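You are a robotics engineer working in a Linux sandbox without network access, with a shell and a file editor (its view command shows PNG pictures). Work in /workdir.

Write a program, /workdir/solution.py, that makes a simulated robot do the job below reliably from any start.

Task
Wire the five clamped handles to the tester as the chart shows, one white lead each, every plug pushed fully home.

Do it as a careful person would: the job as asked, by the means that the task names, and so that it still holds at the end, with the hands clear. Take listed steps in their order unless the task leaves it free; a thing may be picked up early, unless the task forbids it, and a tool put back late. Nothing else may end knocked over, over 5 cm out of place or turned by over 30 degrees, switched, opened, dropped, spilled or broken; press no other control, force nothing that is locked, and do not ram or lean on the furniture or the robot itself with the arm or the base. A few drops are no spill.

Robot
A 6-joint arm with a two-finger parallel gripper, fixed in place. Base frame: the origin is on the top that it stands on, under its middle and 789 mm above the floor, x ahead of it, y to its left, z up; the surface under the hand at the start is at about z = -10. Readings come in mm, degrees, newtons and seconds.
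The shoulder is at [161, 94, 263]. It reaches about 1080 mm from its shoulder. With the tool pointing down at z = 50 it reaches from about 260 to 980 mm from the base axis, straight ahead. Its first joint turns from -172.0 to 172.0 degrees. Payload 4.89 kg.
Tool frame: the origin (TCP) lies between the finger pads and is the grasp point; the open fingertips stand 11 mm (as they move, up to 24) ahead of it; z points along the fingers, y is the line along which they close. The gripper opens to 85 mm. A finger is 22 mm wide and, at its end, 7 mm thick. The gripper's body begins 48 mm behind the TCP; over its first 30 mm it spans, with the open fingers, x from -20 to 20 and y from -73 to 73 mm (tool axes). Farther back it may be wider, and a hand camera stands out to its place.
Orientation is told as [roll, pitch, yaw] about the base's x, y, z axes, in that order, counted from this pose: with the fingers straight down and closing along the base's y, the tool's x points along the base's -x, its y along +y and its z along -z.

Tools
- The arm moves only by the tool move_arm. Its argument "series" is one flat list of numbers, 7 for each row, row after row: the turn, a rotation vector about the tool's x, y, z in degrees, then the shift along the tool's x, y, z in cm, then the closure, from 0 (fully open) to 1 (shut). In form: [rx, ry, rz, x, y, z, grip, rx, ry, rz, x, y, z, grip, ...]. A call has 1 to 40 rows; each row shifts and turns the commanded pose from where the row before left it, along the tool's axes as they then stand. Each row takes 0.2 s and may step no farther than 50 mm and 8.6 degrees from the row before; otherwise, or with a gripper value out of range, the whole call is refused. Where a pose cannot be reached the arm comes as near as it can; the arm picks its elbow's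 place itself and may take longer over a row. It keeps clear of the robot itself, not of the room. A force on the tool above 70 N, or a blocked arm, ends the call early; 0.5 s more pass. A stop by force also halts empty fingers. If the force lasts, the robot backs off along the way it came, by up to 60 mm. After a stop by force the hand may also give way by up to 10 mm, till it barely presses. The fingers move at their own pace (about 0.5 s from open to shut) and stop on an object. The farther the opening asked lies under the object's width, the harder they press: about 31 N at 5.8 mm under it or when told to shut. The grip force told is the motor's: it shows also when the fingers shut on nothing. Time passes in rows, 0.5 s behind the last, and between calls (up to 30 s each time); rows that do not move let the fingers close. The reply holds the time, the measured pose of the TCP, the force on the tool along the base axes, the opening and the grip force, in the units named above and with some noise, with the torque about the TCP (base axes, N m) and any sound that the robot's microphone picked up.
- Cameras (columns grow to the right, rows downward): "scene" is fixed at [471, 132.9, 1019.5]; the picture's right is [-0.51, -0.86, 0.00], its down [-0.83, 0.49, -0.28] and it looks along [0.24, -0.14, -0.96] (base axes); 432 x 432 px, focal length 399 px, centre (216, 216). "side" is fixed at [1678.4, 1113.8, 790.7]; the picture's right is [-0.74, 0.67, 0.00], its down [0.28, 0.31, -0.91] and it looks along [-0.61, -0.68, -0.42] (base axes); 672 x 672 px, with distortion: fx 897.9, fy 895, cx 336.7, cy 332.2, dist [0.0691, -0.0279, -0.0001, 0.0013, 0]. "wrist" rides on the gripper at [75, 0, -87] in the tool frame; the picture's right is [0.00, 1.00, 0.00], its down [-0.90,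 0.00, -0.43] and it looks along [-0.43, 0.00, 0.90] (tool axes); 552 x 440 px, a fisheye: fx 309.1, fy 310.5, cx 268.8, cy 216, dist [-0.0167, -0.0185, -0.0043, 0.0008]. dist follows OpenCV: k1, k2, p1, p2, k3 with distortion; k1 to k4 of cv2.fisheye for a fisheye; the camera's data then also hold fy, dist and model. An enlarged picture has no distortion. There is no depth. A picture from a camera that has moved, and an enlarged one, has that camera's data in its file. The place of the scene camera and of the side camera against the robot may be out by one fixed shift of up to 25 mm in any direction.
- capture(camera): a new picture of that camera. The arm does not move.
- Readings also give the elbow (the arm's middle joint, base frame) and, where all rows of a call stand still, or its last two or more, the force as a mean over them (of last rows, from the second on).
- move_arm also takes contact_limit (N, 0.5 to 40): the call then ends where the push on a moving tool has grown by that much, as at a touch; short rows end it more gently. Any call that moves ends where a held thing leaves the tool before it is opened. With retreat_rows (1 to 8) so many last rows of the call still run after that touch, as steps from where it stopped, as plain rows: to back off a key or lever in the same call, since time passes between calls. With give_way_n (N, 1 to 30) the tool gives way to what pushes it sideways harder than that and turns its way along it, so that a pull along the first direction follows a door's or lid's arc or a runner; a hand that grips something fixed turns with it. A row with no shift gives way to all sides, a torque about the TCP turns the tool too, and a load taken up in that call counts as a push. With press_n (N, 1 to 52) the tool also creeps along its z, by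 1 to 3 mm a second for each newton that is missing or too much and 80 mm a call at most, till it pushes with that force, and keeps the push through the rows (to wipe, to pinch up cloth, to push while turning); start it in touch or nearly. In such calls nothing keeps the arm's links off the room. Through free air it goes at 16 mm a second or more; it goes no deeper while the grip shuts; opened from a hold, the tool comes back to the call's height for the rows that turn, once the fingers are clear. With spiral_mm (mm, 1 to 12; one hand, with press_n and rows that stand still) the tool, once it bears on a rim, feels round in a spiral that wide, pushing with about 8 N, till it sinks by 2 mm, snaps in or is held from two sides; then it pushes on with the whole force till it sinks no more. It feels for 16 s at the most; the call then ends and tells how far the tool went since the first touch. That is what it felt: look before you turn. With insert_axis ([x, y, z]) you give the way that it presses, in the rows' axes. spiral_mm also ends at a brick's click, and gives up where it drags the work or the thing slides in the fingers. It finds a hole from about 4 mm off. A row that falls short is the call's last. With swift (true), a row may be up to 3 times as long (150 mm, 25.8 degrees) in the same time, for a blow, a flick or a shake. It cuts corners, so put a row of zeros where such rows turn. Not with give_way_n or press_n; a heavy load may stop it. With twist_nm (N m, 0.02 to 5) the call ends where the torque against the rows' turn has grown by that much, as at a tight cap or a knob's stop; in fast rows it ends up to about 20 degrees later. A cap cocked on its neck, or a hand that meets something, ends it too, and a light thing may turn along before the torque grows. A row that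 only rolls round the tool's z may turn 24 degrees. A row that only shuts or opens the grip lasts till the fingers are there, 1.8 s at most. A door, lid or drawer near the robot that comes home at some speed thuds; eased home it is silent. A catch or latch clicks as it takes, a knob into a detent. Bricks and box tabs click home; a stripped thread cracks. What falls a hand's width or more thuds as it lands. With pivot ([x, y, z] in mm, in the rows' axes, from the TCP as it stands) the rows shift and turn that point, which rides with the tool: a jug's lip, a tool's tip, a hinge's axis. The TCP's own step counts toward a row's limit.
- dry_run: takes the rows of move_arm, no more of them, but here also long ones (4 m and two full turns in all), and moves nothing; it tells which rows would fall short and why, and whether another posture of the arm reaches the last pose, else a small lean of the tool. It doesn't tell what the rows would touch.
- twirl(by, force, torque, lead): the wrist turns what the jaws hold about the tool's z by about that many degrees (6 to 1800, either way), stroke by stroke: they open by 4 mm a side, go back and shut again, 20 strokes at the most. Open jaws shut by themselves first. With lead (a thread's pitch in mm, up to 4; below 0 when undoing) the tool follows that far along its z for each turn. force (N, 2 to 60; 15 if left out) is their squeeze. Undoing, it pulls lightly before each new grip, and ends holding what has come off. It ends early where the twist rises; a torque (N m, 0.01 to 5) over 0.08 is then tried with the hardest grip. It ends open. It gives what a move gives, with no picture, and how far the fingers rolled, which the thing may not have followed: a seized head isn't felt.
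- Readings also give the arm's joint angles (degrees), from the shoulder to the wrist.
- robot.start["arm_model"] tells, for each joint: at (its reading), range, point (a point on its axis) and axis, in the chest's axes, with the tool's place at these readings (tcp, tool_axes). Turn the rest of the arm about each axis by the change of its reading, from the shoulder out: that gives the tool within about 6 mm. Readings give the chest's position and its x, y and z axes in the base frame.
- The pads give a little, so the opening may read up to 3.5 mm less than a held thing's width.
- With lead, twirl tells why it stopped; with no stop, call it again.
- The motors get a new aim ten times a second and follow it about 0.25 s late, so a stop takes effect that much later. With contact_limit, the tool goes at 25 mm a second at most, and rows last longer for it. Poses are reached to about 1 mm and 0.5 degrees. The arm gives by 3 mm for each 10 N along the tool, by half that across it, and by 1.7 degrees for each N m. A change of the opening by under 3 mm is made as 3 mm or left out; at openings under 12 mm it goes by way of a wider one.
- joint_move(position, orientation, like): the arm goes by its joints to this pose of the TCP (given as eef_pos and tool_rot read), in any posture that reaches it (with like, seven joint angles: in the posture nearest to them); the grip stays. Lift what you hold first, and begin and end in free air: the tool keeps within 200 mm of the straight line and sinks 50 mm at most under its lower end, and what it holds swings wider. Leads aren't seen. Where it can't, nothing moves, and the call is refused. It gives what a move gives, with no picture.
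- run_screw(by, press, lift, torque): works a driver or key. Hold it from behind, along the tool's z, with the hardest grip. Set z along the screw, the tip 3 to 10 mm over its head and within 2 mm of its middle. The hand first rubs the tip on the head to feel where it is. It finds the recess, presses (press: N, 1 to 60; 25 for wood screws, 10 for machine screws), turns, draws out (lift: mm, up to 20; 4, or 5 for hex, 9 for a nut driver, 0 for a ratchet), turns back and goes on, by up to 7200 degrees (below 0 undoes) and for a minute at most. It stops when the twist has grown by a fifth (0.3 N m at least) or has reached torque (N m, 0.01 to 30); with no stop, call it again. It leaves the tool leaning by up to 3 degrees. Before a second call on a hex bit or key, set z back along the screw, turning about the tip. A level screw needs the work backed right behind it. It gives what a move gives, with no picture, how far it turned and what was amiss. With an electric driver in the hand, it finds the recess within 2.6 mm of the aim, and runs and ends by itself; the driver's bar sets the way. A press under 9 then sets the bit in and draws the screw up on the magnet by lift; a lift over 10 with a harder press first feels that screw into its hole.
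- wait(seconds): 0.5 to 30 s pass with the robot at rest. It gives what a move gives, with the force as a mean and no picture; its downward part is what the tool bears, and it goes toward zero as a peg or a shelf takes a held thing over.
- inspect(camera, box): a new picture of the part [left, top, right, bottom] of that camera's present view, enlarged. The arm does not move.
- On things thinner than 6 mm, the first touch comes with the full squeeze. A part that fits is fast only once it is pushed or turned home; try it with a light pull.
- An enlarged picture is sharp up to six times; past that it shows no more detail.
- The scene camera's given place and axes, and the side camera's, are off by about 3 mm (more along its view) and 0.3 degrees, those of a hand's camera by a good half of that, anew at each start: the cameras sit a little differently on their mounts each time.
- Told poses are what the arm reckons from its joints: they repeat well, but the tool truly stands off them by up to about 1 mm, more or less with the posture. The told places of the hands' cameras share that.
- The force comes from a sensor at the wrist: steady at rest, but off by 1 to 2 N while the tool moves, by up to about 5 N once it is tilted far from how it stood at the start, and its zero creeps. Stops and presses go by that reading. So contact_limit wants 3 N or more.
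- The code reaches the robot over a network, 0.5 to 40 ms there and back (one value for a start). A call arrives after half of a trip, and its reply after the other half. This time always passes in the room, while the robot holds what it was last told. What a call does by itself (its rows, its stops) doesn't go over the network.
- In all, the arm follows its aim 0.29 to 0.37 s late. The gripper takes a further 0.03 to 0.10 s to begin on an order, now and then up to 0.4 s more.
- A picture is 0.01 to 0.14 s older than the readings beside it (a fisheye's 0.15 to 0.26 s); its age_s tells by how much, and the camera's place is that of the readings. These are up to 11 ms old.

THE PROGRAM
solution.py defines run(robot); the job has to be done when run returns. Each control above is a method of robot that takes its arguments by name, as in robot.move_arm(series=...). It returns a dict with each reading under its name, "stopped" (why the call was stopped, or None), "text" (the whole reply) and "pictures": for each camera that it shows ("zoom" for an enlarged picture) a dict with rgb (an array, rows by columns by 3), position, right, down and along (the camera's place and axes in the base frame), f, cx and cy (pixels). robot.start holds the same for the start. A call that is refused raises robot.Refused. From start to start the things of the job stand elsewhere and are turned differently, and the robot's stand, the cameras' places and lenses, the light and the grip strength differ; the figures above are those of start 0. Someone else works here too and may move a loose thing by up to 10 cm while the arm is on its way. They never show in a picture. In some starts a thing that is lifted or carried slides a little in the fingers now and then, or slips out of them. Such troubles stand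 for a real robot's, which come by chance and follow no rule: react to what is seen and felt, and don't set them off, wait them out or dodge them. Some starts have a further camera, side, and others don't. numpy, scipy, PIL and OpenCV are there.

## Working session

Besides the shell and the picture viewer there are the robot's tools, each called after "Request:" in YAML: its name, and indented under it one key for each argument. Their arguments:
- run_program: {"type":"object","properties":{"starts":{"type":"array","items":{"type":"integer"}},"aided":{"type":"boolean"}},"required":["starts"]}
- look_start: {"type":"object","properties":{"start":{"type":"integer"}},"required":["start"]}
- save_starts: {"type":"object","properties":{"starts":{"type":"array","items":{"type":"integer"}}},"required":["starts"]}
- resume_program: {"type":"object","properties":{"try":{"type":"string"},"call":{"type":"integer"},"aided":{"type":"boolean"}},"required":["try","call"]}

Start 0 reads:
t: 0.0
eef_pos: [464.5, -240.5, 312.5]
tool_rot: [0.1, 0.0, 0.1]
force: [0.0, 0.0, 0.0]
moment: [0.0, 0.0, 0.0]
finger_gap: 85.3
grip_force: 0.1
joint angles: [-47.3, -2.3, 0.0, 112.2, 109.8, 90.0, -47.3]
elbow: [52.9, 17.1, 688.1]
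chest position: [-0.0, -0.1, 263.0]
chest axes: [[1.0, 0.0001, 0.0], [-0.0001, 1.0, 0.0], [0.0, 0.0, 1.0]]
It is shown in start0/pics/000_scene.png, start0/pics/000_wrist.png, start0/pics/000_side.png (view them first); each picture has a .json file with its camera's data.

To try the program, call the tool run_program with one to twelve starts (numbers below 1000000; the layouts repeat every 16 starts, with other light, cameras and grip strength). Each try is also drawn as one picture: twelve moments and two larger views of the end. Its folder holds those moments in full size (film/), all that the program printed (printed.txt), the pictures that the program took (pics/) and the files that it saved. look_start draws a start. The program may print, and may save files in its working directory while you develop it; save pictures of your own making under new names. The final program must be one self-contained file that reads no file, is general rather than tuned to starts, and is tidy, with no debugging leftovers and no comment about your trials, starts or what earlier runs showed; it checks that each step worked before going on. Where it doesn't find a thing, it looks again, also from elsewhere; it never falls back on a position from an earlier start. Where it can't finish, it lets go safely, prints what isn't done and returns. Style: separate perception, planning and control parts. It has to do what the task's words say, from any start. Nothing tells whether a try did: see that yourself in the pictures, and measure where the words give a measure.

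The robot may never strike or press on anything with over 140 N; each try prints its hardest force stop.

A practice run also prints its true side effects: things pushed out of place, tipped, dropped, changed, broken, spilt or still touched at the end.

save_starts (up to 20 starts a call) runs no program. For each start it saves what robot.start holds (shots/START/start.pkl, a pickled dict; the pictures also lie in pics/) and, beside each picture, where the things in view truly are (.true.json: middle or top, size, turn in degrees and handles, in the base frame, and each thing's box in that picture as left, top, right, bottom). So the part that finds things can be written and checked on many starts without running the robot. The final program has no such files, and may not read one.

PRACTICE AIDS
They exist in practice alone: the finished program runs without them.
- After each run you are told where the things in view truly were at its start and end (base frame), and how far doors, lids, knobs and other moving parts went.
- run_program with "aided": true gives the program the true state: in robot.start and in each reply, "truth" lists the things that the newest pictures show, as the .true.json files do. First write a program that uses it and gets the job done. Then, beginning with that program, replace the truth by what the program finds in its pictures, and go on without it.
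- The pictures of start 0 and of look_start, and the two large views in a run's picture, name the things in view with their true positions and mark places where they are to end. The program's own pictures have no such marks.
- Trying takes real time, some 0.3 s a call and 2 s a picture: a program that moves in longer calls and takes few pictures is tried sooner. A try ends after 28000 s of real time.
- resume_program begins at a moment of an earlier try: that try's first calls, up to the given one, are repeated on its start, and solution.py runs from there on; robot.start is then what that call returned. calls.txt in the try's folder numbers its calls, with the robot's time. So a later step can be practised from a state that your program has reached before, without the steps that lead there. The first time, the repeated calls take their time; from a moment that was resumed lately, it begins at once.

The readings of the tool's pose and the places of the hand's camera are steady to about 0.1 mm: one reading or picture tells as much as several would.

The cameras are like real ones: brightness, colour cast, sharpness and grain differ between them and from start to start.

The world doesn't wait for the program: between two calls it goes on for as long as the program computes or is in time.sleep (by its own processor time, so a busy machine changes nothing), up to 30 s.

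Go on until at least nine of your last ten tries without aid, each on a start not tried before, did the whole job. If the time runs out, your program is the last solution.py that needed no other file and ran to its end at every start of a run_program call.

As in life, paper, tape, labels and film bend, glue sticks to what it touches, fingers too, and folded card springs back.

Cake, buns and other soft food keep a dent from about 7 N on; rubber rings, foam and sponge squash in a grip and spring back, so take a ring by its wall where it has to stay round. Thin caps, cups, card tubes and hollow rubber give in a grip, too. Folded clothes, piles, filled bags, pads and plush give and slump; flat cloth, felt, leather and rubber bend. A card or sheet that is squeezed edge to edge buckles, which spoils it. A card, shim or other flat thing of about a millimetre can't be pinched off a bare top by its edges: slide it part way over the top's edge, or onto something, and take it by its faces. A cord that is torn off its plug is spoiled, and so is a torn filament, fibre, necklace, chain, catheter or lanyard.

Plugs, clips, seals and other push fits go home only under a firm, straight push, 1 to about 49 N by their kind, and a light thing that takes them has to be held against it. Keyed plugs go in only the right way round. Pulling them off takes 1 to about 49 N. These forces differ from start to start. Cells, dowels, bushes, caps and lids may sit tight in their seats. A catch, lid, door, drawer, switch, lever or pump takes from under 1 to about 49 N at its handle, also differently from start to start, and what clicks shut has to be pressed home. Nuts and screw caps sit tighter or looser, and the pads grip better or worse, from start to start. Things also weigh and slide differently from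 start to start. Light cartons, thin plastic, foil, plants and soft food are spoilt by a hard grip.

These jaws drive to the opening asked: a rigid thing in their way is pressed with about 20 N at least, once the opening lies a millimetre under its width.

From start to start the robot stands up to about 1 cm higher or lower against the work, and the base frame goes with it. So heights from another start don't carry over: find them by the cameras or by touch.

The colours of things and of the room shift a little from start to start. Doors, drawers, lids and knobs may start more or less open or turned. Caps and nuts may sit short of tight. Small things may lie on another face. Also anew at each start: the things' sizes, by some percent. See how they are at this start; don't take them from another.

View /workdir/start0/pics/000_scene.png

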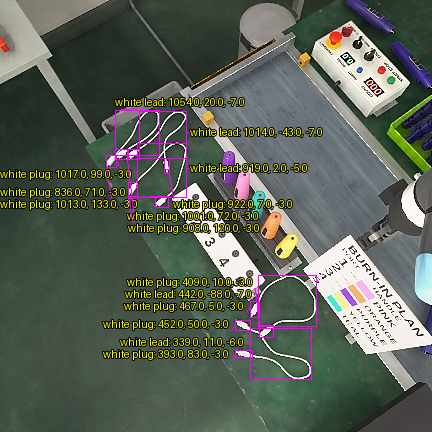

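View /workdir/start0/pics/000_wrist.png

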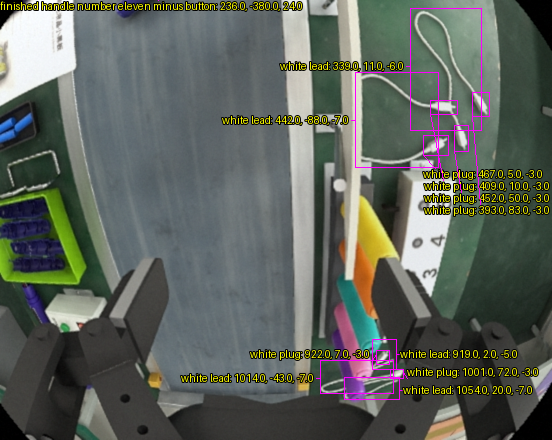

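View /workdir/start0/pics/000_side.png

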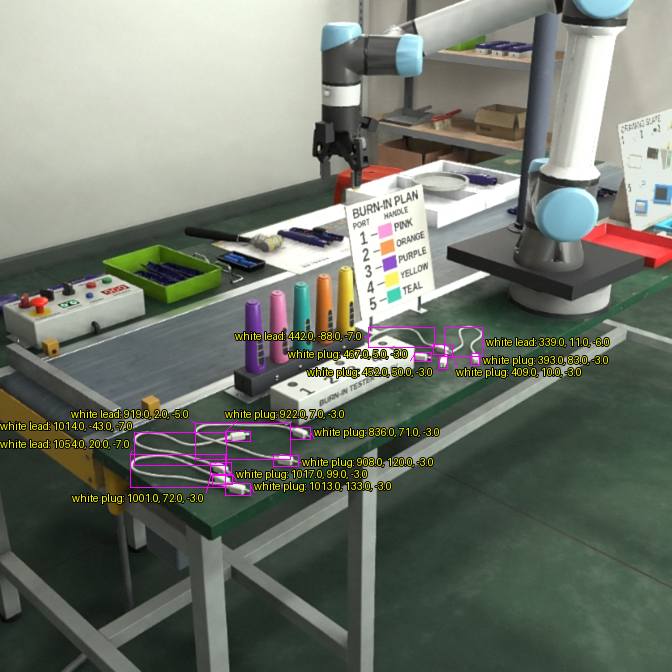

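```bash
cd /workdir; ls -laR . | head -50; for f in start0/pics/*.json; do echo $f; cat $f; echo; done; nproc; free -g; python3 -c "import cv2,scipy,numpy;print(cv2.__version__,scipy.__version__,numpy.__version__)"; pip list 2>/dev/null
```

```text
.:
total 16
drwxr-xr-x  4 agent agent 4096 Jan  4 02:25 .
drwxr-xr-x 22 root  root  4096 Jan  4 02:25 ..
drwxr-xr-x  2 agent agent 4096 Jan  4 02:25 pics
drwxr-xr-x  3 agent agent 4096 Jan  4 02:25 start0

./pics:
total 8
drwxr-xr-x 2 agent agent 4096 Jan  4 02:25 .
drwxr-xr-x 4 agent agent 4096 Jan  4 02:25 ..

./start0:
total 12
drwxr-xr-x 3 agent agent 4096 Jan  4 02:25 .
drwxr-xr-x 4 agent agent 4096 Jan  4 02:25 ..
drwxr-xr-x 2 agent agent 4096 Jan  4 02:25 pics

./start0/pics:
total 1232
drwxr-xr-x 2 agent agent   4096 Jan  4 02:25 .
drwxr-xr-x 3 agent agent   4096 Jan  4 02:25 ..
-rw-r--r-- 1 agent agent    196 Jan  1  1970 000_scene.json
-rw-r--r-- 1 agent agent 299804 Jan  1  1970 000_scene.png
-rw-r--r-- 1 agent agent    276 Jan  1  1970 000_side.json
-rw-r--r-- 1 agent agent 591519 Jan  1  1970 000_side.png
-rw-r--r-- 1 agent agent    270 Jan  1  1970 000_wrist.json
-rw-r--r-- 1 agent agent 341460 Jan  1  1970 000_wrist.png
start0/pics/000_scene.json
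{"position": [471.0, 132.9, 1019.5], "right": [-0.5071, -0.8619, 0.0], "down": [-0.8277, 0.487, -0.2787], "along": [0.2402, -0.1413, -0.9604], "f": 398.7, "cx": 216.0, "cy": 216.0, "age_s": 0.045}
start0/pics/000_side.json
{"position": [1678.4, 1113.8, 790.7], "right": [-0.7444, 0.6678, 0.0], "down": [0.2779, 0.3098, -0.9093], "along": [-0.6072, -0.6768, -0.4162], "f": 897.9, "cx": 336.7, "cy": 332.2, "fy": 895.0, "dist": [0.0691, -0.0279, -0.0001, 0.0013, 0], "model": "radial", "age_s": 0.048}
start0/pics/000_wrist.json
{"position": [389.2, -239.9, 400.0], "right": [-0.0005, 1.0, 0.0018], "down": [0.903, -0.0003, 0.4297], "along": [0.4297, 0.0018, -0.903], "f": 309.1, "cx": 268.8, "cy": 216.0, "fy": 310.5, "dist": [-0.0167, -0.0185, -0.0043, 0.0008], "model": "fisheye", "age_s": 0.208}
2
               total        used        free      shared  buff/cache   available
Mem:               3           0           3           0           0           3
Swap:              0           0           0
4.12.0 1.16.1 2.3.5
```

Request:
save_starts:
  starts: [0,1,2,3,4,5,6,7,8,9,10,11,12,13,14,15]

```text
shots/0: start.pkl, pics/000_scene.true.json, pics/000_wrist.true.json, pics/000_side.true.json
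shots/1: start.pkl, pics/000_scene.true.json, pics/000_wrist.true.json, pics/000_side.true.json
shots/2: start.pkl, pics/000_scene.true.json, pics/000_wrist.true.json, pics/000_side.true.json
shots/3: start.pkl, pics/000_scene.true.json, pics/000_wrist.true.json, pics/000_side.true.json
shots/4: start.pkl, pics/000_scene.true.json, pics/000_wrist.true.json, pics/000_side.true.json
shots/5: start.pkl, pics/000_scene.true.json, pics/000_wrist.true.json, pics/000_side.true.json
shots/6: start.pkl, pics/000_scene.true.json, pics/000_wrist.true.json, pics/000_side.true.json
shots/7: start.pkl, pics/000_scene.true.json, pics/000_wrist.true.json, pics/000_side.true.json
shots/8: start.pkl, pics/000_scene.true.json, pics/000_wrist.true.json, pics/000_side.true.json
shots/9: start.pkl, pics/000_scene.true.json, pics/000_wrist.true.json, pics/000_side.true.json
shots/10: start.pkl, pics/000_scene.true.json, pics/000_wrist.true.json, pics/000_side.true.json
shots/11: start.pkl, pics/000_scene.true.json, pics/000_wrist.true.json, pics/000_side.true.json
shots/12: start.pkl, pics/000_scene.true.json, pics/000_wrist.true.json, pics/000_side.true.json
shots/13: start.pkl, pics/000_scene.true.json, pics/000_wrist.true.json, pics/000_side.true.json
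shots/14: start.pkl, pics/000_scene.true.json, pics/000_wrist.true.json, pics/000_side.true.json
shots/15: start.pkl, pics/000_scene.true.json, pics/000_wrist.true.json, pics/000_side.true.json
```

```bash
cd /workdir; ls shots/0 shots/0/pics; cat shots/0/pics/000_scene.true.json | head -c 6000; python3 -c "
import pickle
s=pickle.load(open('shots/0/start.pkl','rb'))
for k,v in s.items():
    if k!='pictures': print(k,v)
"
```

```text
shots/0:
pics
start.pkl

shots/0/pics:
000_scene.json
000_scene.png
000_scene.true.json
000_side.json
000_side.png
000_side.true.json
000_wrist.json
000_wrist.png
000_wrist.true.json
{"time_s": 0.0, "things": [{"name": "white lead", "centre": [1054.0, 20.0, -7.0], "corners": [[1022.0, 116.0, -3.0], [1022.0, 116.0, -3.0], [1075.0, -49.0, -7.0], [1100.0, -34.0, -7.0]], "top_z": -3.0, "box": [115, 110, 159, 155]}, {"name": "white plug", "centre": [1013.0, 133.0, -3.0], "size": [12.0, 12.0, 42.0], "yaw": -155.0, "tilt": 90, "foot_top_z": [-9.0, 3.0], "box": [106, 155, 116, 167]}, {"name": "white plug", "centre": [1017.0, 99.0, -3.0], "size": [12.0, 12.0, 42.0], "yaw": -171.0, "tilt": 90, "foot_top_z": [-9.0, 3.0], "box": [115, 149, 128, 159]}, {"name": "white lead", "centre": [1014.0, -43.0, -7.0], "corners": [[1004.0, 53.0, -3.0], [940.0, 1.0, -3.0], [1035.0, -116.0, -7.0], [1057.0, -96.0, -7.0]], "top_z": -3.0, "box": [139, 111, 186, 158]}, {"name": "white plug", "centre": [1001.0, 72.0, -3.0], "size": [12.0, 12.0, 42.0], "yaw": -170.0, "tilt": 90, "foot_top_z": [-9.0, 3.0], "box": [127, 149, 139, 159]}, {"name": "white plug", "centre": [922.0, 7.0, -3.0], "size": [12.0, 12.0, 42.0], "yaw": -111.0, "tilt": 90, "foot_top_z": [-9.0, 3.0], "box": [164, 158, 169, 173]}, {"name": "white lead", "centre": [919.0, 2.0, -5.0], "corners": [[918.0, 104.0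, -3.0], [840.0, 52.0, -3.0], [937.0, -63.0, -6.0], [967.0, -50.0, -3.0]], "top_z": -1.0, "box": [137, 143, 186, 197]}, {"name": "white plug", "centre": [908.0, 120.0, -3.0], "size": [12.0, 12.0, 42.0], "yaw": -150.0, "tilt": 90, "foot_top_z": [-9.0, 3.0], "box": [128, 182, 137, 196]}, {"name": "white plug", "centre": [836.0, 71.0, -3.0], "size": [12.0, 12.0, 42.0], "yaw": -169.0, "tilt": 90, "foot_top_z": [-9.0, 3.0], "box": [155, 196, 168, 207]}, {"name": "white lead", "centre": [442.0, -88.0, -7.0], "corners": [[411.0, -9.0, -4.0], [388.0, -123.0, -7.0], [485.0, -128.0, -7.0], [477.0, -12.0, -3.0]], "top_z": -3.0, "box": [258, 275, 316, 326]}, {"name": "white plug", "centre": [467.0, 5.0, -3.0], "size": [12.0, 12.0, 42.0], "yaw": -149.0, "tilt": 90, "foot_top_z": [-9.0, 3.0], "box": [250, 301, 259, 317]}, {"name": "white plug", "centre": [409.0, 10.0, -3.0], "size": [12.0, 12.0, 42.0], "yaw": -174.0, "tilt": 92, "foot_top_z": [-10.0, 4.0], "box": [259, 325, 273, 337]}, {"name": "white lead", "centre": [339.0, 11.0, -6.0], "corners": [[380.0, 69.0, -3.0], [272.0, -17.0, -7.0], [286.0, -38.0, -7.0], [436.0, 41.0, -2.0]], "top_z": 0.0, "box": [250, 328, 311, 379]}, {"name": "white plug", "centre": [452.0, 50.0, -3.0], "size": [12.0, 12.0, 42.0], "yaw": 120.0, "tilt": 88, "foot_top_z": [-10.0, 4.0], "box": [235, 320, 250, 330]}, {"name": "white plug", "centre": [393.0, 83.0, -3.0], "size": [12.0, 12.0, 42.0], "yaw": 136.0, "tilt": 90, "foot_top_z": [-9.0, 3.0], "box": [235, 350, 252, 357]}, {"name": "finished handle number eleven minus button", "centre": [236.0, -380.0, 24.0], "handles": [[236.0, -380.0, 25.0]], "moves": "slides", "axis": [-0.02, 0.03, -1.0], "now": -0.0, "shut_open": [0.0, 1.0]}]}stopped None
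text t: 0.0
eef_pos: [464.5, -240.5, 312.5]
tool_rot: [0.1, 0.0, 0.1]
force: [0.0, 0.0, 0.0]
moment: [0.0, 0.0, 0.0]
finger_gap: 85.3
grip_force: 0.1
joint angles: [-47.3, -2.3, 0.0, 112.2, 109.8, 90.0, -47.3]
elbow: [52.9, 17.1, 688.1]
chest position: [-0.0, -0.1, 263.0]
chest axes: [[1.0, 0.0001, 0.0], [-0.0001, 1.0, 0.0], [0.0, 0.0, 1.0]]
t 0.0
eef_pos [464.5, -240.5, 312.5]
tool_rot [0.1, 0.0, 0.1]
force [0.0, 0.0, 0.0]
moment [0.0, 0.0, 0.0]
finger_gap 85.3
grip_force 0.1
joint angles [-47.3, -2.3, 0.0, 112.2, 109.8, 90.0, -47.3]
elbow [52.9, 17.1, 688.1]
chest position [-0.0, -0.1, 263.0]
chest axes [[1.0, 0.0001, 0.0], [-0.0001, 1.0, 0.0], [0.0, 0.0, 1.0]]
arm_model {'at': [-47.28, -2.33, 0.0, 112.17, 109.78, 89.98, -47.33], 'range': [[-170.0, 170.0], [-95.0, 112.0], [0.0, 0.0], [2.0, 164.0], [-66.0, 273.0], [-170.0, 170.0], [-175.0, 175.0]], 'point': [[60.0, 0.0, 0.0], [161.4, 93.6, 0.0], [161.4, 93.6, 0.0], [53.4, 17.5, 424.7], [303.6, -253.4, 291.6], [396.9, -167.3, 291.6], [464.7, -240.6, 191.5]], 'axis': [[0.0, 0.0, 1.0], [0.7346, 0.6784, 0.0], [0.0, 0.0, 0.0], [0.7346, 0.6784, 0.0], [-0.7346, -0.6784, 0.0], [-0.6784, 0.7346, 0.0011], [-0.0005, 0.001, -1.0]], 'slides': [False, False, False, False, False, False, False], 'tcp': [464.6, -240.5, 49.5], 'tool_axes': [[-1.0, -0.001, 0.0005], [-0.001, 1.0, 0.001], [-0.0005, 0.001, -1.0]]}
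```

```bash
cd /workdir; mkdir -p v; python3 -c "
import cv2,numpy as np
for cam in ['scene','side','wrist']:
  for k in range(2):
    ims=[cv2.imread(f'shots/{i}/pics/000_{cam}.png') for i in range(8*k,8*k+8)]
    print([i.shape for i in ims])
    ims=[cv2.resize(i,(480,480)) for i in ims]
    cv2.imwrite(f'v/{cam}{k}.png',np.vstack([np.hstack(ims[:4]),np.hstack(ims[4:])]))
"
```

```text
[(432, 432, 3), (432, 432, 3), (432, 432, 3), (432, 432, 3), (432, 432, 3), (432, 432, 3), (432, 432, 3), (432, 432, 3)]
[(432, 432, 3), (432, 432, 3), (432, 432, 3), (432, 432, 3), (432, 432, 3), (432, 432, 3), (432, 432, 3), (432, 432, 3)]
[(672, 672, 3), (672, 672, 3), (672, 672, 3), (672, 672, 3), (672, 672, 3), (672, 672, 3), (672, 672, 3), (672, 672, 3)]
[(672, 672, 3), (672, 672, 3), (672, 672, 3), (672, 672, 3), (672, 672, 3), (672, 672, 3), (672, 672, 3), (672, 672, 3)]
[(440, 552, 3), (440, 552, 3), (440, 552, 3), (440, 552, 3), (440, 552, 3), (440, 552, 3), (440, 552, 3), (440, 552, 3)]
[(440, 552, 3), (440, 552, 3), (440, 552, 3), (440, 552, 3), (440, 552, 3), (440, 552, 3), (440, 552, 3), (440, 552, 3)]
```

View /workdir/v/scene0.png

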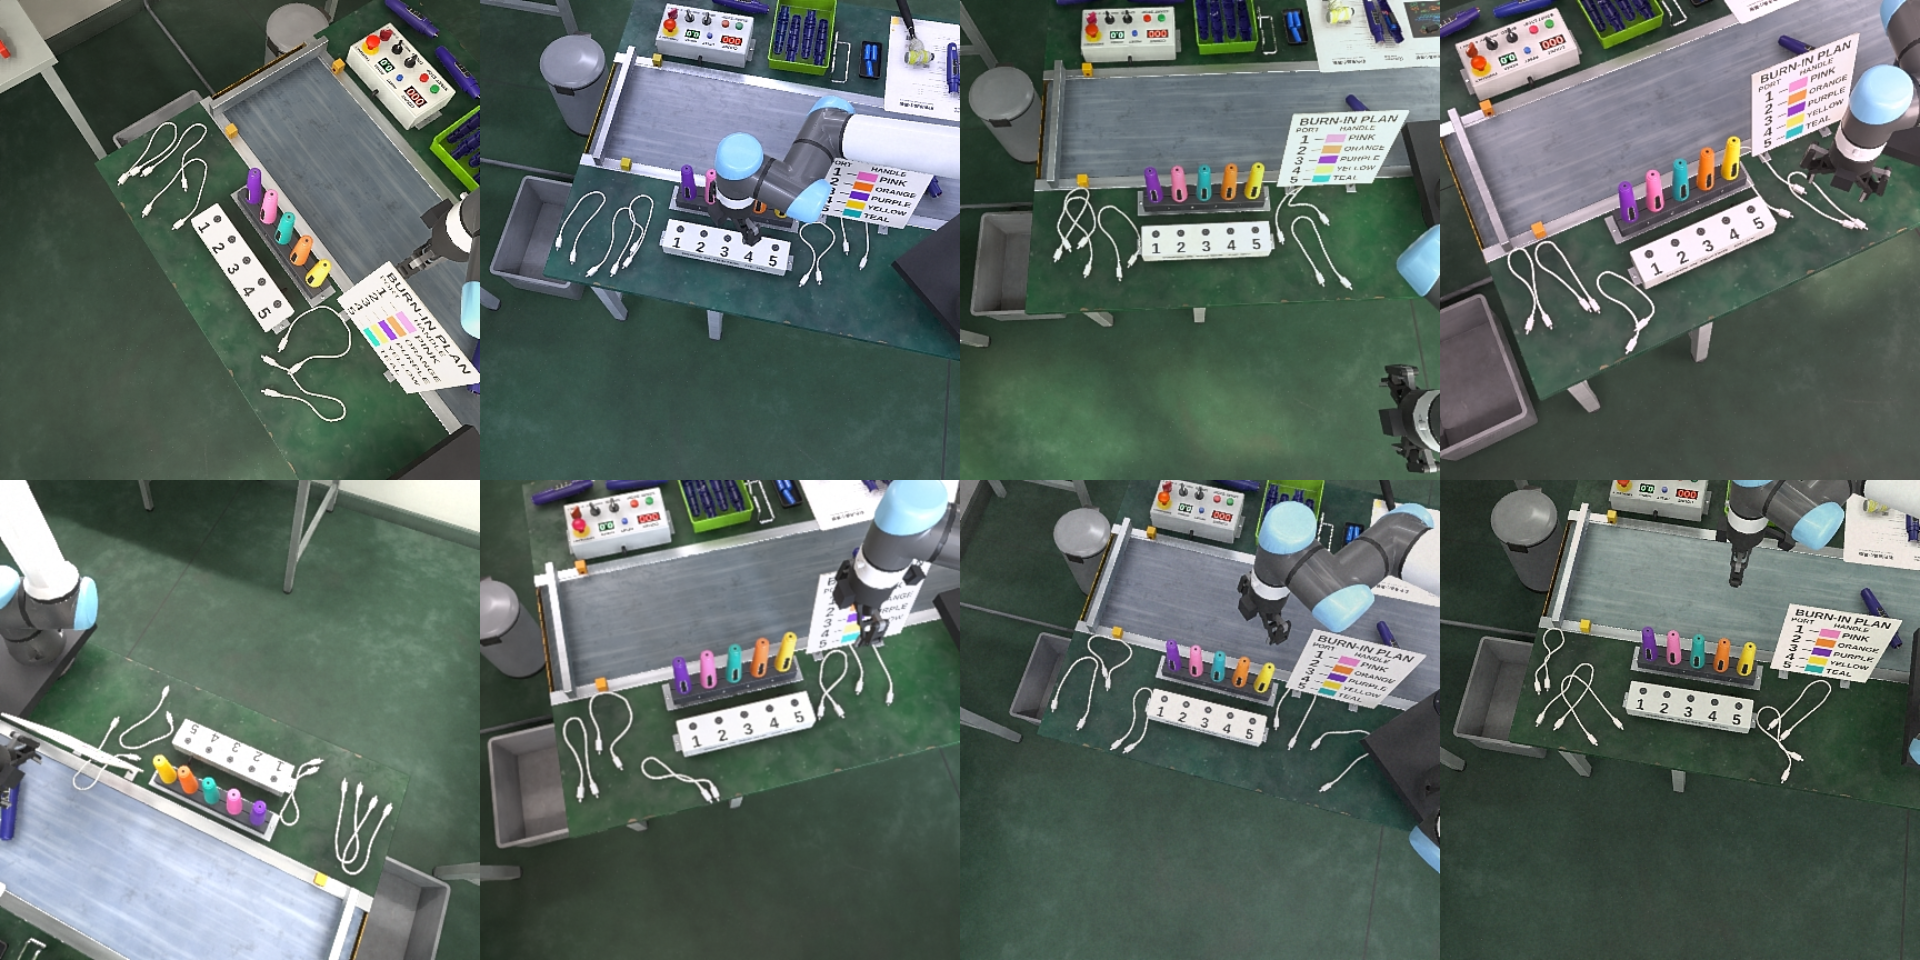

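View /workdir/v/scene1.png

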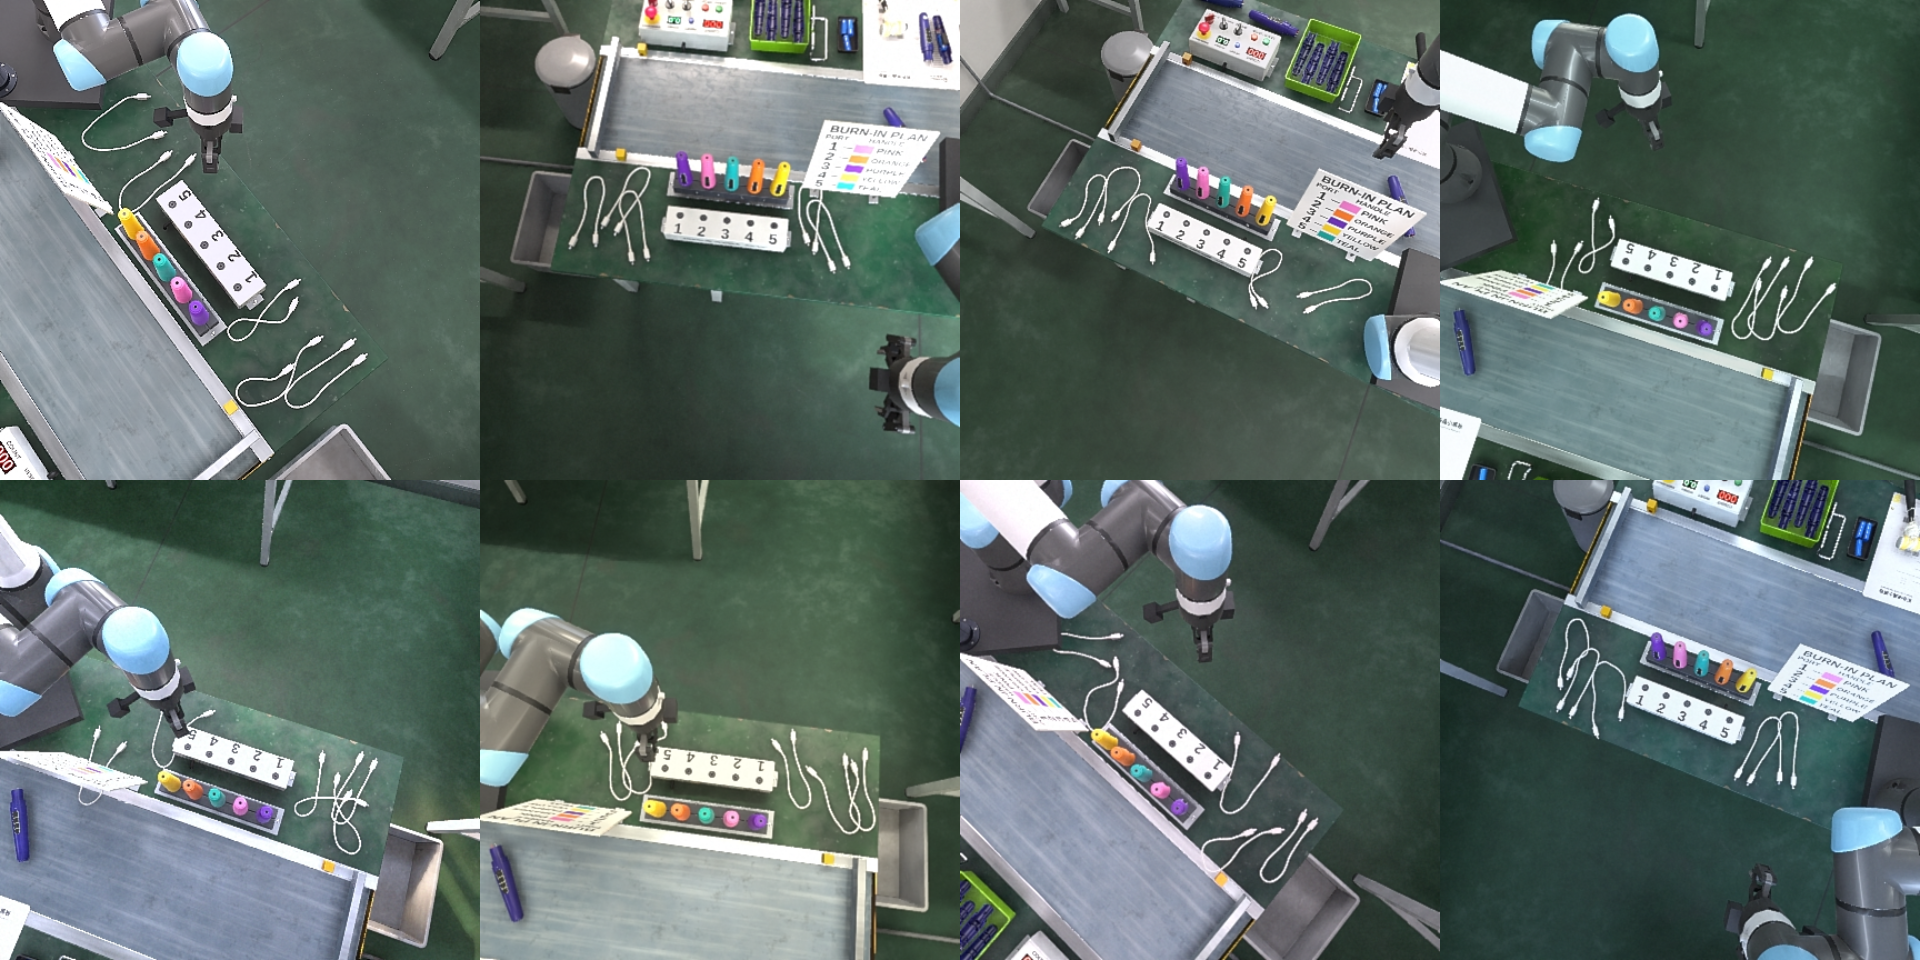

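View /workdir/v/side0.png

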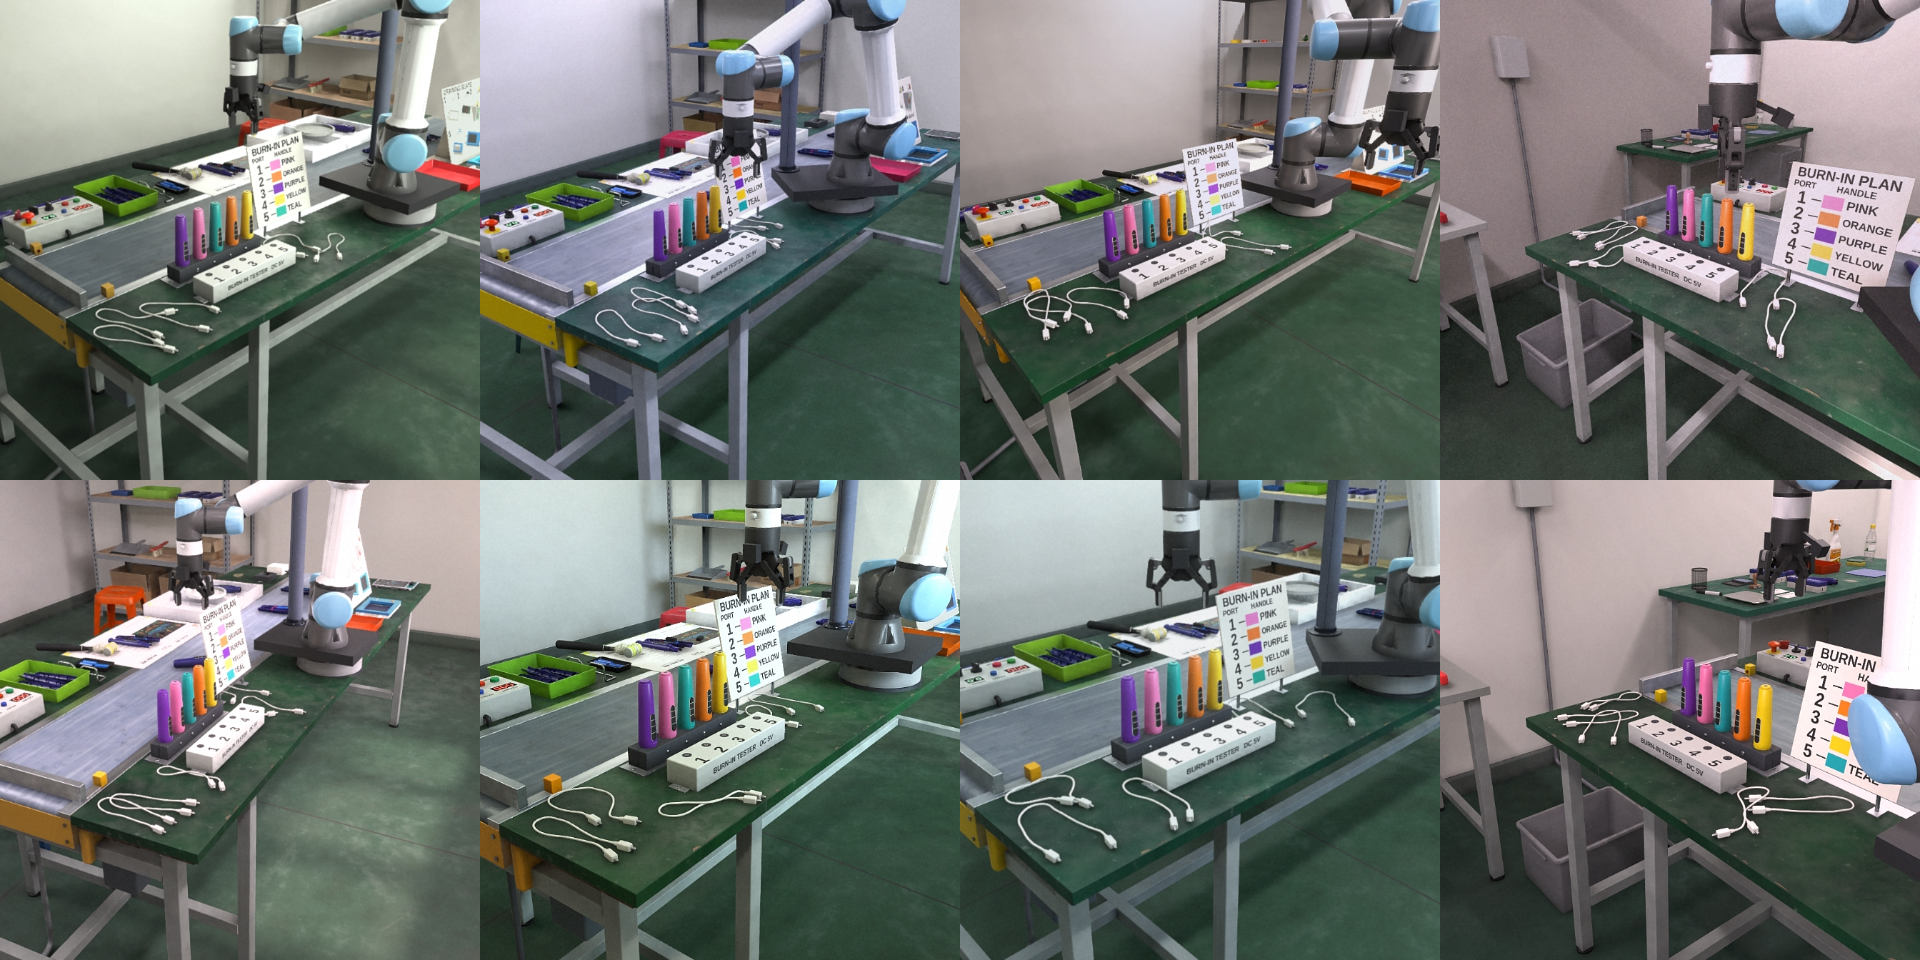

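View /workdir/v/side1.png

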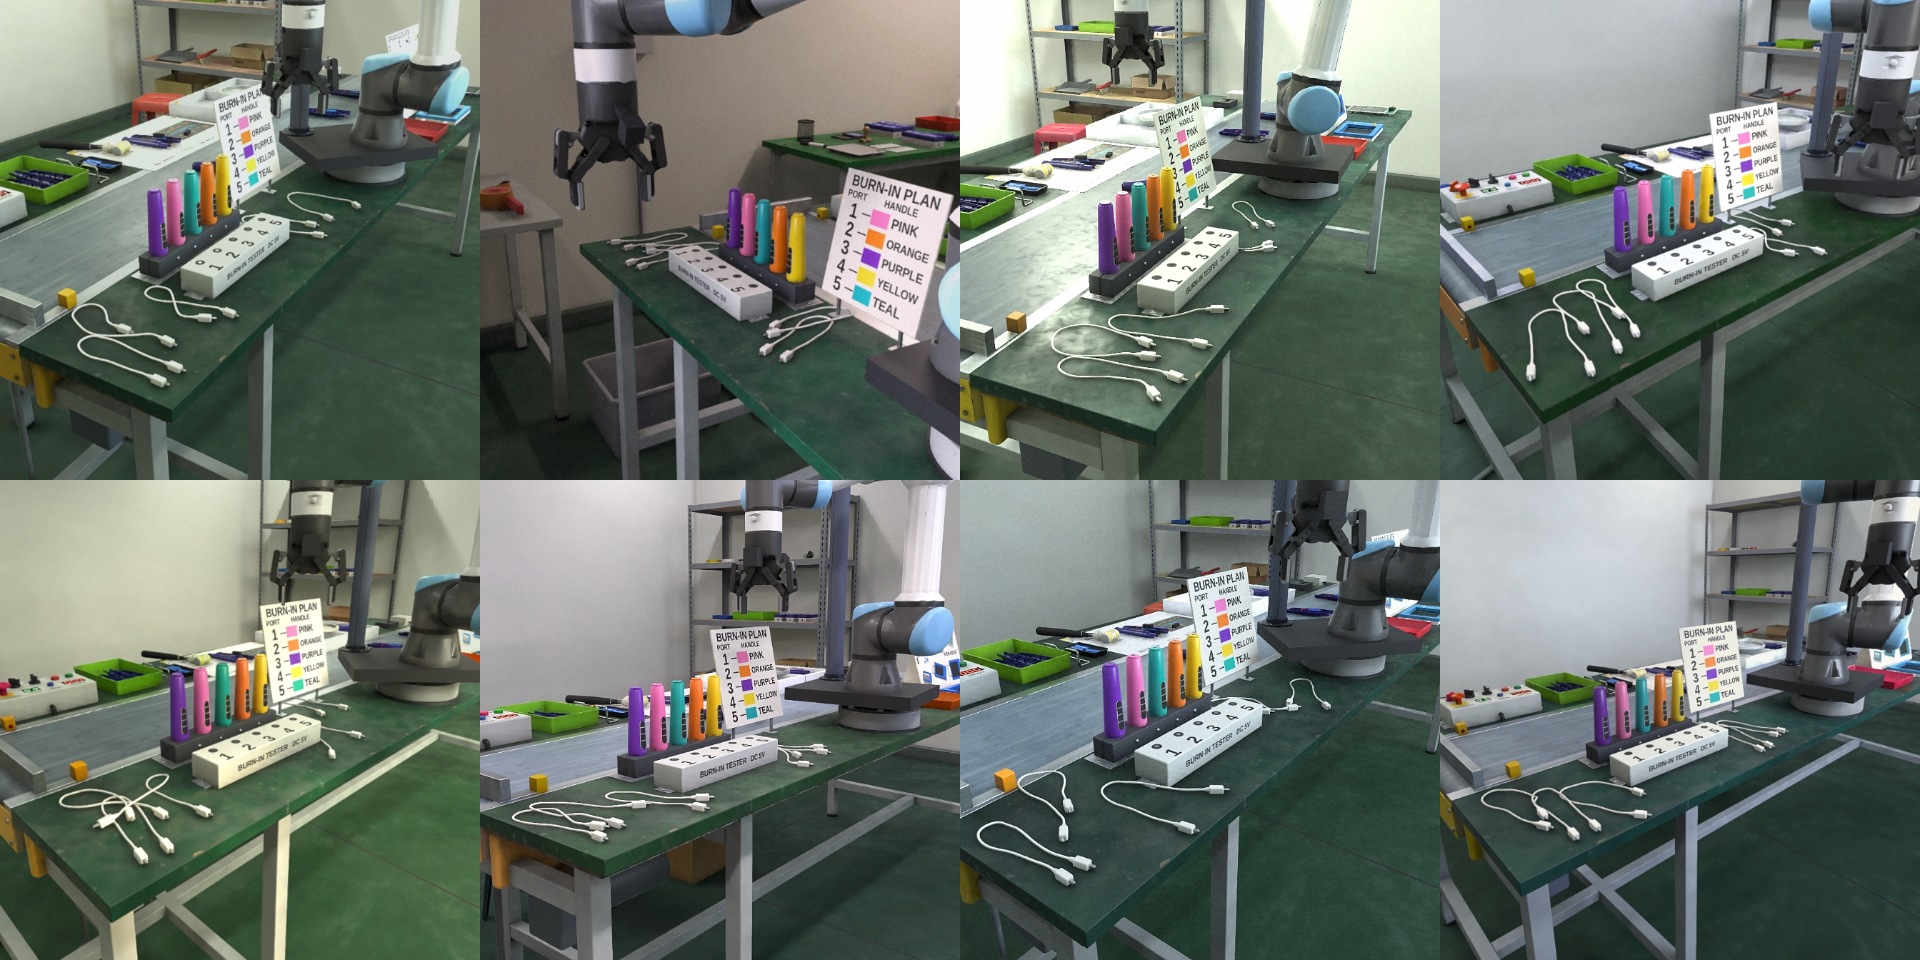

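```bash
cd /workdir; python3 -c "
import pickle,json,glob
for i in range(16):
    s=pickle.load(open(f'shots/{i}/start.pkl','rb'))
    print(i,s['eef_pos'],s['tool_rot'],s['joint angles'],s['chest position'], s['pictures']['scene']['position'], s['pictures']['scene']['f'], s['pictures']['wrist']['f'])
    seen=set()
    for f in glob.glob(f'shots/{i}/pics/*.true.json'):
        for t in json.load(open(f))['things']:
            k=(t['name'],tuple(t['centre']))
            if k in seen: continue
            seen.add(k)
    print('   ',[tuple(int(x) for x in k[1]) for k in sorted(seen) if k[0]=='white plug'], {k[0] for k in seen}-{'white plug','white lead'})
"
```

```text
0 [464.5, -240.5, 312.5] [0.1, 0.0, 0.1] [-47.3, -2.3, 0.0, 112.2, 109.8, 90.0, -47.3] [-0.0, -0.1, 263.0] [ 471.   132.9 1019.5] 398.7 309.1
    [(393, 83, -3), (409, 10, -3), (452, 50, -3), (467, 5, -3), (836, 71, -3), (908, 120, -3), (922, 7, -3), (1001, 72, -3), (1013, 133, -3), (1017, 99, -3)] {'finished handle number eleven minus button'}
1 [443.2, -456.3, 262.1] [0.1, 0.0, 0.0] [-63.0, 17.1, 0.0, 97.7, 114.8, 90.0, -63.0] [-0.1, 0.1, 263.0] [ 741.6 -101.2 1331.1] 502.2 309.1
    [(174, -266, 0), (182, -323, 0), (287, -303, 0), (323, -316, 0), (622, -632, 0), (657, -609, 1), (693, -612, 0), (741, -640, 0), (762, -701, 0), (772, -756, 0)] set()
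2 [424.9, 428.4, 316.4] [0.2, 0.1, -0.2] [35.7, 10.0, 0.0, 98.2, 108.3, 89.8, 35.9] [-0.0, -0.0, 263.0] [ 737.   354.1 1072.3] 408.0 309.1
    [(348, 150, 3), (369, -17, 3), (408, 133, 3), (487, 19, 3), (859, 43, 3), (892, 71, 3), (970, 57, 3), (979, -16, 3), (1019, -13, 6), (1042, 10, 3)] set()
3 [392.3, -249.7, 291.9] [0.1, 0.0, 0.0] [-55.7, -9.4, 0.0, 121.6, 112.2, 90.0, -55.8] [0.1, -0.0, 262.9] [ 980.5 -290.1 1330.5] 593.5 309.1
    [(268, -315, 2), (298, -163, 2), (308, -185, 2), (337, -324, 2), (691, -513, 2), (692, -620, 2), (698, -639, 2), (739, -514, 5), (759, -697, 2), (781, -726, 2)] set()
4 [362.8, -322.4, 265.7] [0.0, 0.1, 0.0] [-64.4, -3.6, 0.0, 120.8, 117.2, 90.1, -64.3] [0.1, 0.0, 262.9] [ 833.7 -310.3 1010.5] 354.9 309.1
    [(331, -85, 6), (407, 59, 6), (430, -146, 6), (457, -6, 6), (866, 59, 6), (867, 32, 6), (956, 30, 6), (994, 40, 6), (1036, 24, 6), (1075, 23, 6)] {'finished handle number eleven plus button'}
5 [465.8, -126.1, 284.5] [0.0, 0.0, 0.1] [-35.7, -7.5, 0.0, 121.3, 113.8, 90.0, -35.7] [0.1, -0.0, 263.0] [ 828.1  233.8 1016.5] 406.0 309.1
    [(318, -36, -3), (376, -85, -3), (447, -43, -3), (489, -54, -3), (788, 54, -3), (808, 54, -3), (980, -80, -3), (1012, -133, -3), (1045, -36, -3), (1076, -38, -3)] set()
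6 [271.2, -543.6, 276.2] [0.0, 0.0, 0.0] [-82.0, 14.7, 0.0, 98.7, 113.4, 90.0, -82.1] [-0.1, -0.0, 263.0] [ 597.6 -266.1 1027. ] 348.6 309.1
    [(223, -266, -3), (267, -159, -3), (276, -302, -3), (280, -371, -3), (609, -745, -3), (618, -711, -3), (656, -520, -3), (681, -547, -3), (735, -648, -3), (773, -735, -3)] set()
7 [610.1, -149.4, 335.8] [-0.1, 0.0, 0.1] [-28.8, 10.3, 0.0, 95.0, 105.4, 90.1, -28.8] [0.1, -0.1, 263.0] [ 601.   487.7 1325.4] 494.2 309.1
    [(382, 139, -4), (401, 193, -4), (417, 90, -4), (450, 68, -4), (835, 147, -4), (888, 200, -4), (981, 178, -4), (1031, 176, -4), (1039, 81, -4), (1061, 94, -3)] set()
8 [431.1, -393.3, 310.6] [0.0, 0.0, 0.0] [-61.0, 7.4, 0.0, 102.3, 109.7, 90.0, -61.0] [0.1, 0.1, 263.1] [ 492.7 -847.6 1348.1] 548.6 309.1
    [(226, -141, -2), (274, -240, -2), (296, -294, -2), (355, -302, -2), (599, -777, -2), (606, -590, -2), (608, -636, -2), (658, -714, -2), (730, -718, -2), (755, -749, -2)] set()
9 [363.7, 399.1, 311.0] [0.0, 0.0, 0.0] [37.3, 2.0, 0.0, 108.1, 110.2, 90.0, 37.3] [0.1, 0.2, 263.0] [ 651.1  398.2 1059.2] 377.5 309.1
    [(355, 117, 2), (391, 135, 2), (437, 90, 2), (462, 70, 2), (867, 171, 2), (904, 185, 2), (953, 112, 2), (992, 100, 2), (1006, 151, 2), (1063, 165, 2)] set()
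10 [348.8, -329.9, 327.1] [0.0, 0.1, 0.1] [-66.6, -7.7, 0.0, 114.7, 107.0, 90.0, -66.6] [-0.1, 0.1, 263.0] [ 561.2  215.2 1017.7] 340.3 309.1
    [(317, 3, 3), (342, -28, 3), (439, 30, 3), (462, 38, 3), (761, 25, 3), (880, 37, 3), (907, -48, 3), (943, -26, 3), (979, 35, 3), (1029, 22, 3)] {'finished handle number eleven minus button'}
11 [554.7, -146.8, 251.5] [0.0, 0.0, 0.0] [-31.6, 7.5, 0.0, 111.6, 119.1, 90.0, -31.6] [0.0, 0.1, 263.2] [ 457.7 -536.8 1065.4] 355.6 309.1
    [(212, -251, -1), (276, -275, -1), (362, -181, -1), (383, -247, -1), (685, -557, -1), (731, -513, -1), (739, -603, -1), (777, -530, -1), (835, -556, -1), (859, -641, -1)] set()
12 [379.8, -371.7, 303.3] [-0.1, 0.0, 0.1] [-65.1, 0.9, 0.0, 110.5, 111.4, 90.0, -65.2] [0.2, -0.1, 263.0] [ 399.1 -636.  1015.3] 344.0 309.1
    [(152, -236, -3), (201, -302, -3), (346, -239, -3), (455, -309, -3), (686, -550, -3), (695, -618, -3), (701, -668, -2), (725, -698, 0), (779, -592, -3), (804, -624, -3)] set()
13 [544.2, -71.3, 325.8] [0.0, 0.0, 0.1] [-24.3, -0.3, 0.0, 108.2, 107.9, 90.0, -24.3] [-0.2, 0.1, 263.0] [ 657.2 -272.6 1036.6] 351.7 309.1
    [(357, -21, 0), (395, 6, 0), (451, -31, 0), (517, 17, 0), (820, -37, 0), (867, -12, 0), (911, -107, 0), (1002, -77, 1), (1025, -95, 0), (1057, -62, 0)] set()
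14 [502.3, -318.7, 327.4] [0.0, -0.1, -0.1] [-50.0, 7.2, 0.0, 99.9, 107.1, 89.9, -49.9] [0.0, 0.0, 263.0] [ 460.  -639.3 1037.6] 358.6 309.1
    [(244, -242, 0), (275, -246, 0), (279, -167, 0), (283, -313, 0), (581, -488, 0), (584, -725, 0), (654, -728, 0), (674, -552, 0), (724, -700, 0), (746, -722, 0)] set()
15 [436.0, 236.4, 348.4] [0.0, 0.0, -0.1] [14.6, -7.8, 0.0, 111.6, 103.8, 90.0, 14.7] [0.1, 0.1, 263.0] [ 621.6   48.8 1075.3] 352.1 309.1
    [(309, -2, 3), (348, -3, 3), (421, 22, 3), (458, 17, 3), (808, -61, 3), (863, 3, 3), (939, -34, 3), (977, -136, 4), (978, -42, 3), (996, -103, 3)] set()
```

```bash
mkdir -p /workdir/dev && cd /workdir && cat > dev/base.py <<'EOF'
import time, pickle
import cv2
import numpy as np
from scipy.spatial.transform import Rotation as Rot

DOWN = np.diag([-1.0, 1.0, -1.0])
UP = np.array([0.0, 0.0, 1.0])

def unit(v):
    v = np.asarray(v, float)
    return v / np.linalg.norm(v)

def rpy_to_R(rpy):
    return Rot.from_euler('xyz', rpy, degrees=True).as_matrix() @ DOWN

def R_to_rpy(R):
    return Rot.from_matrix(R @ DOWN).as_euler('xyz', degrees=True)

def frame(z, x):
    z = unit(z); x = unit(np.asarray(x, float) - z * np.dot(x, z))
    return np.column_stack([x, np.cross(z, x), z])

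class Arm:
    def __init__(self, robot):
        self.r = robot; self.take(robot.start); self.grip = 1 - min(85, robot.start['finger_gap']) / 85
        if robot.start['grip_force'] > 10: self.grip = 1.0
        self.n = 0
    def take(self, rep):
        self.rep = rep
        if 'eef_pos' in rep:
            self.p = np.array(rep['eef_pos'], float); self.R = rpy_to_R(rep['tool_rot'])
        return rep
    def rows(self, way, step=40, turn=8):
        p0, R0 = self.p, self.R
        out = []
        for p, R in way:
            p = np.asarray(p, float)
            rv = Rot.from_matrix(R0.T @ R).as_rotvec()
            n = max(1, int(np.ceil(max(np.linalg.norm(p - p0) / step, np.degrees(np.linalg.norm(rv)) / turn))))
            for i in range(n):
                Ri = R0 @ Rot.from_rotvec(rv * i / n).as_matrix()
                out.append([*np.degrees(rv / n), *(Ri.T @ (p - p0) / n / 10), self.grip])
            p0, R0 = p, R
        return out
    def go(self, p, R=None, step=40, turn=8, **kw):
        return self.path([(p, self.R if R is None else R)], step, turn, **kw)
    def path(self, way, step=40, turn=8, **kw):
        rows = self.rows(way, step, turn)
        for i in range(0, len(rows), 40):
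            t = time.time()
            rep = self.take(self.r.move_arm(series=[float(x) for r in rows[i:i + 40] for x in r], **kw))
            print('go', np.round(way[-1][0], 1), 'rows', len(rows), '->', rep['t'], rep['eef_pos'], rep['tool_rot'], 'F', rep['force'], 'gap', rep['finger_gap'], rep['joint angles'], rep['stopped'], 'real %.1f' % (time.time() - t))
            if rep['stopped']: break
        return rep
    def jaws(self, gap):
        self.grip = float(np.clip(1 - gap / 85, 0, 1))
        rep = self.take(self.r.move_arm(series=[0, 0, 0, 0, 0, 0, self.grip]))
        print('jaws', gap, rep['t'], rep['eef_pos'], rep['finger_gap'], rep['grip_force'], rep['force'])
        return rep
    def shot(self, cam, box=None, name=None):
        t = time.time()
        rep = self.r.capture(camera=cam) if box is None else self.r.inspect(camera=cam, box=[int(b) for b in box])
        pic = dict(rep['pictures'][cam if box is None else 'zoom'])
        pic['rgb'] = np.array(pic['rgb']); pic['tcp'] = self.p; pic['R'] = self.R; pic['truth'] = rep.get('truth')
        name = name or 's%02d_%s' % (self.n, cam); self.n += 1
        pickle.dump(pic, open(name + '.pkl', 'wb'))
        print('shot', name, pic['rgb'].shape, 'real %.1f' % (time.time() - t), rep.get('t'))
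        return pic
EOF
cat > dev/e1.py <<'EOF'
def run(robot):
    a = Arm(robot)
    print([k for k in dir(robot) if not k.startswith('_')])
    print(robot.start.get('truth'))
    rep = a.go([464, -240, 380])
    print(rep.keys(), rep['text'], rep['pictures'].keys())
    pic = a.shot('scene', [170, 140, 320, 290])
    print({k: v for k, v in pic.items() if k != 'rgb'})
    pic = a.shot('scene', [110, 140, 182, 212])
    print({k: v for k, v in pic.items() if k not in ('rgb', 'truth')})
    a.go([650, 0, 380])
    a.go([680, 0, 230], DOWN)
    a.shot('wrist')
    pic = a.shot('wrist', [130, 0, 410, 280])
    print({k: v for k, v in pic.items() if k not in ('rgb', 'truth')})
    a.go([850, 71, 230], DOWN)
    a.go([850, 71, 80], DOWN)
    a.shot('wrist')
    pic = a.shot('wrist', [220, 140, 320, 240])
    print({k: v for k, v in pic.items() if k not in ('rgb', 'truth')})
    a.shot('side')
    a.shot('side', [150, 180, 450, 480])
EOF
cat dev/base.py dev/e1.py > solution.py
```

```text
(no output)
```

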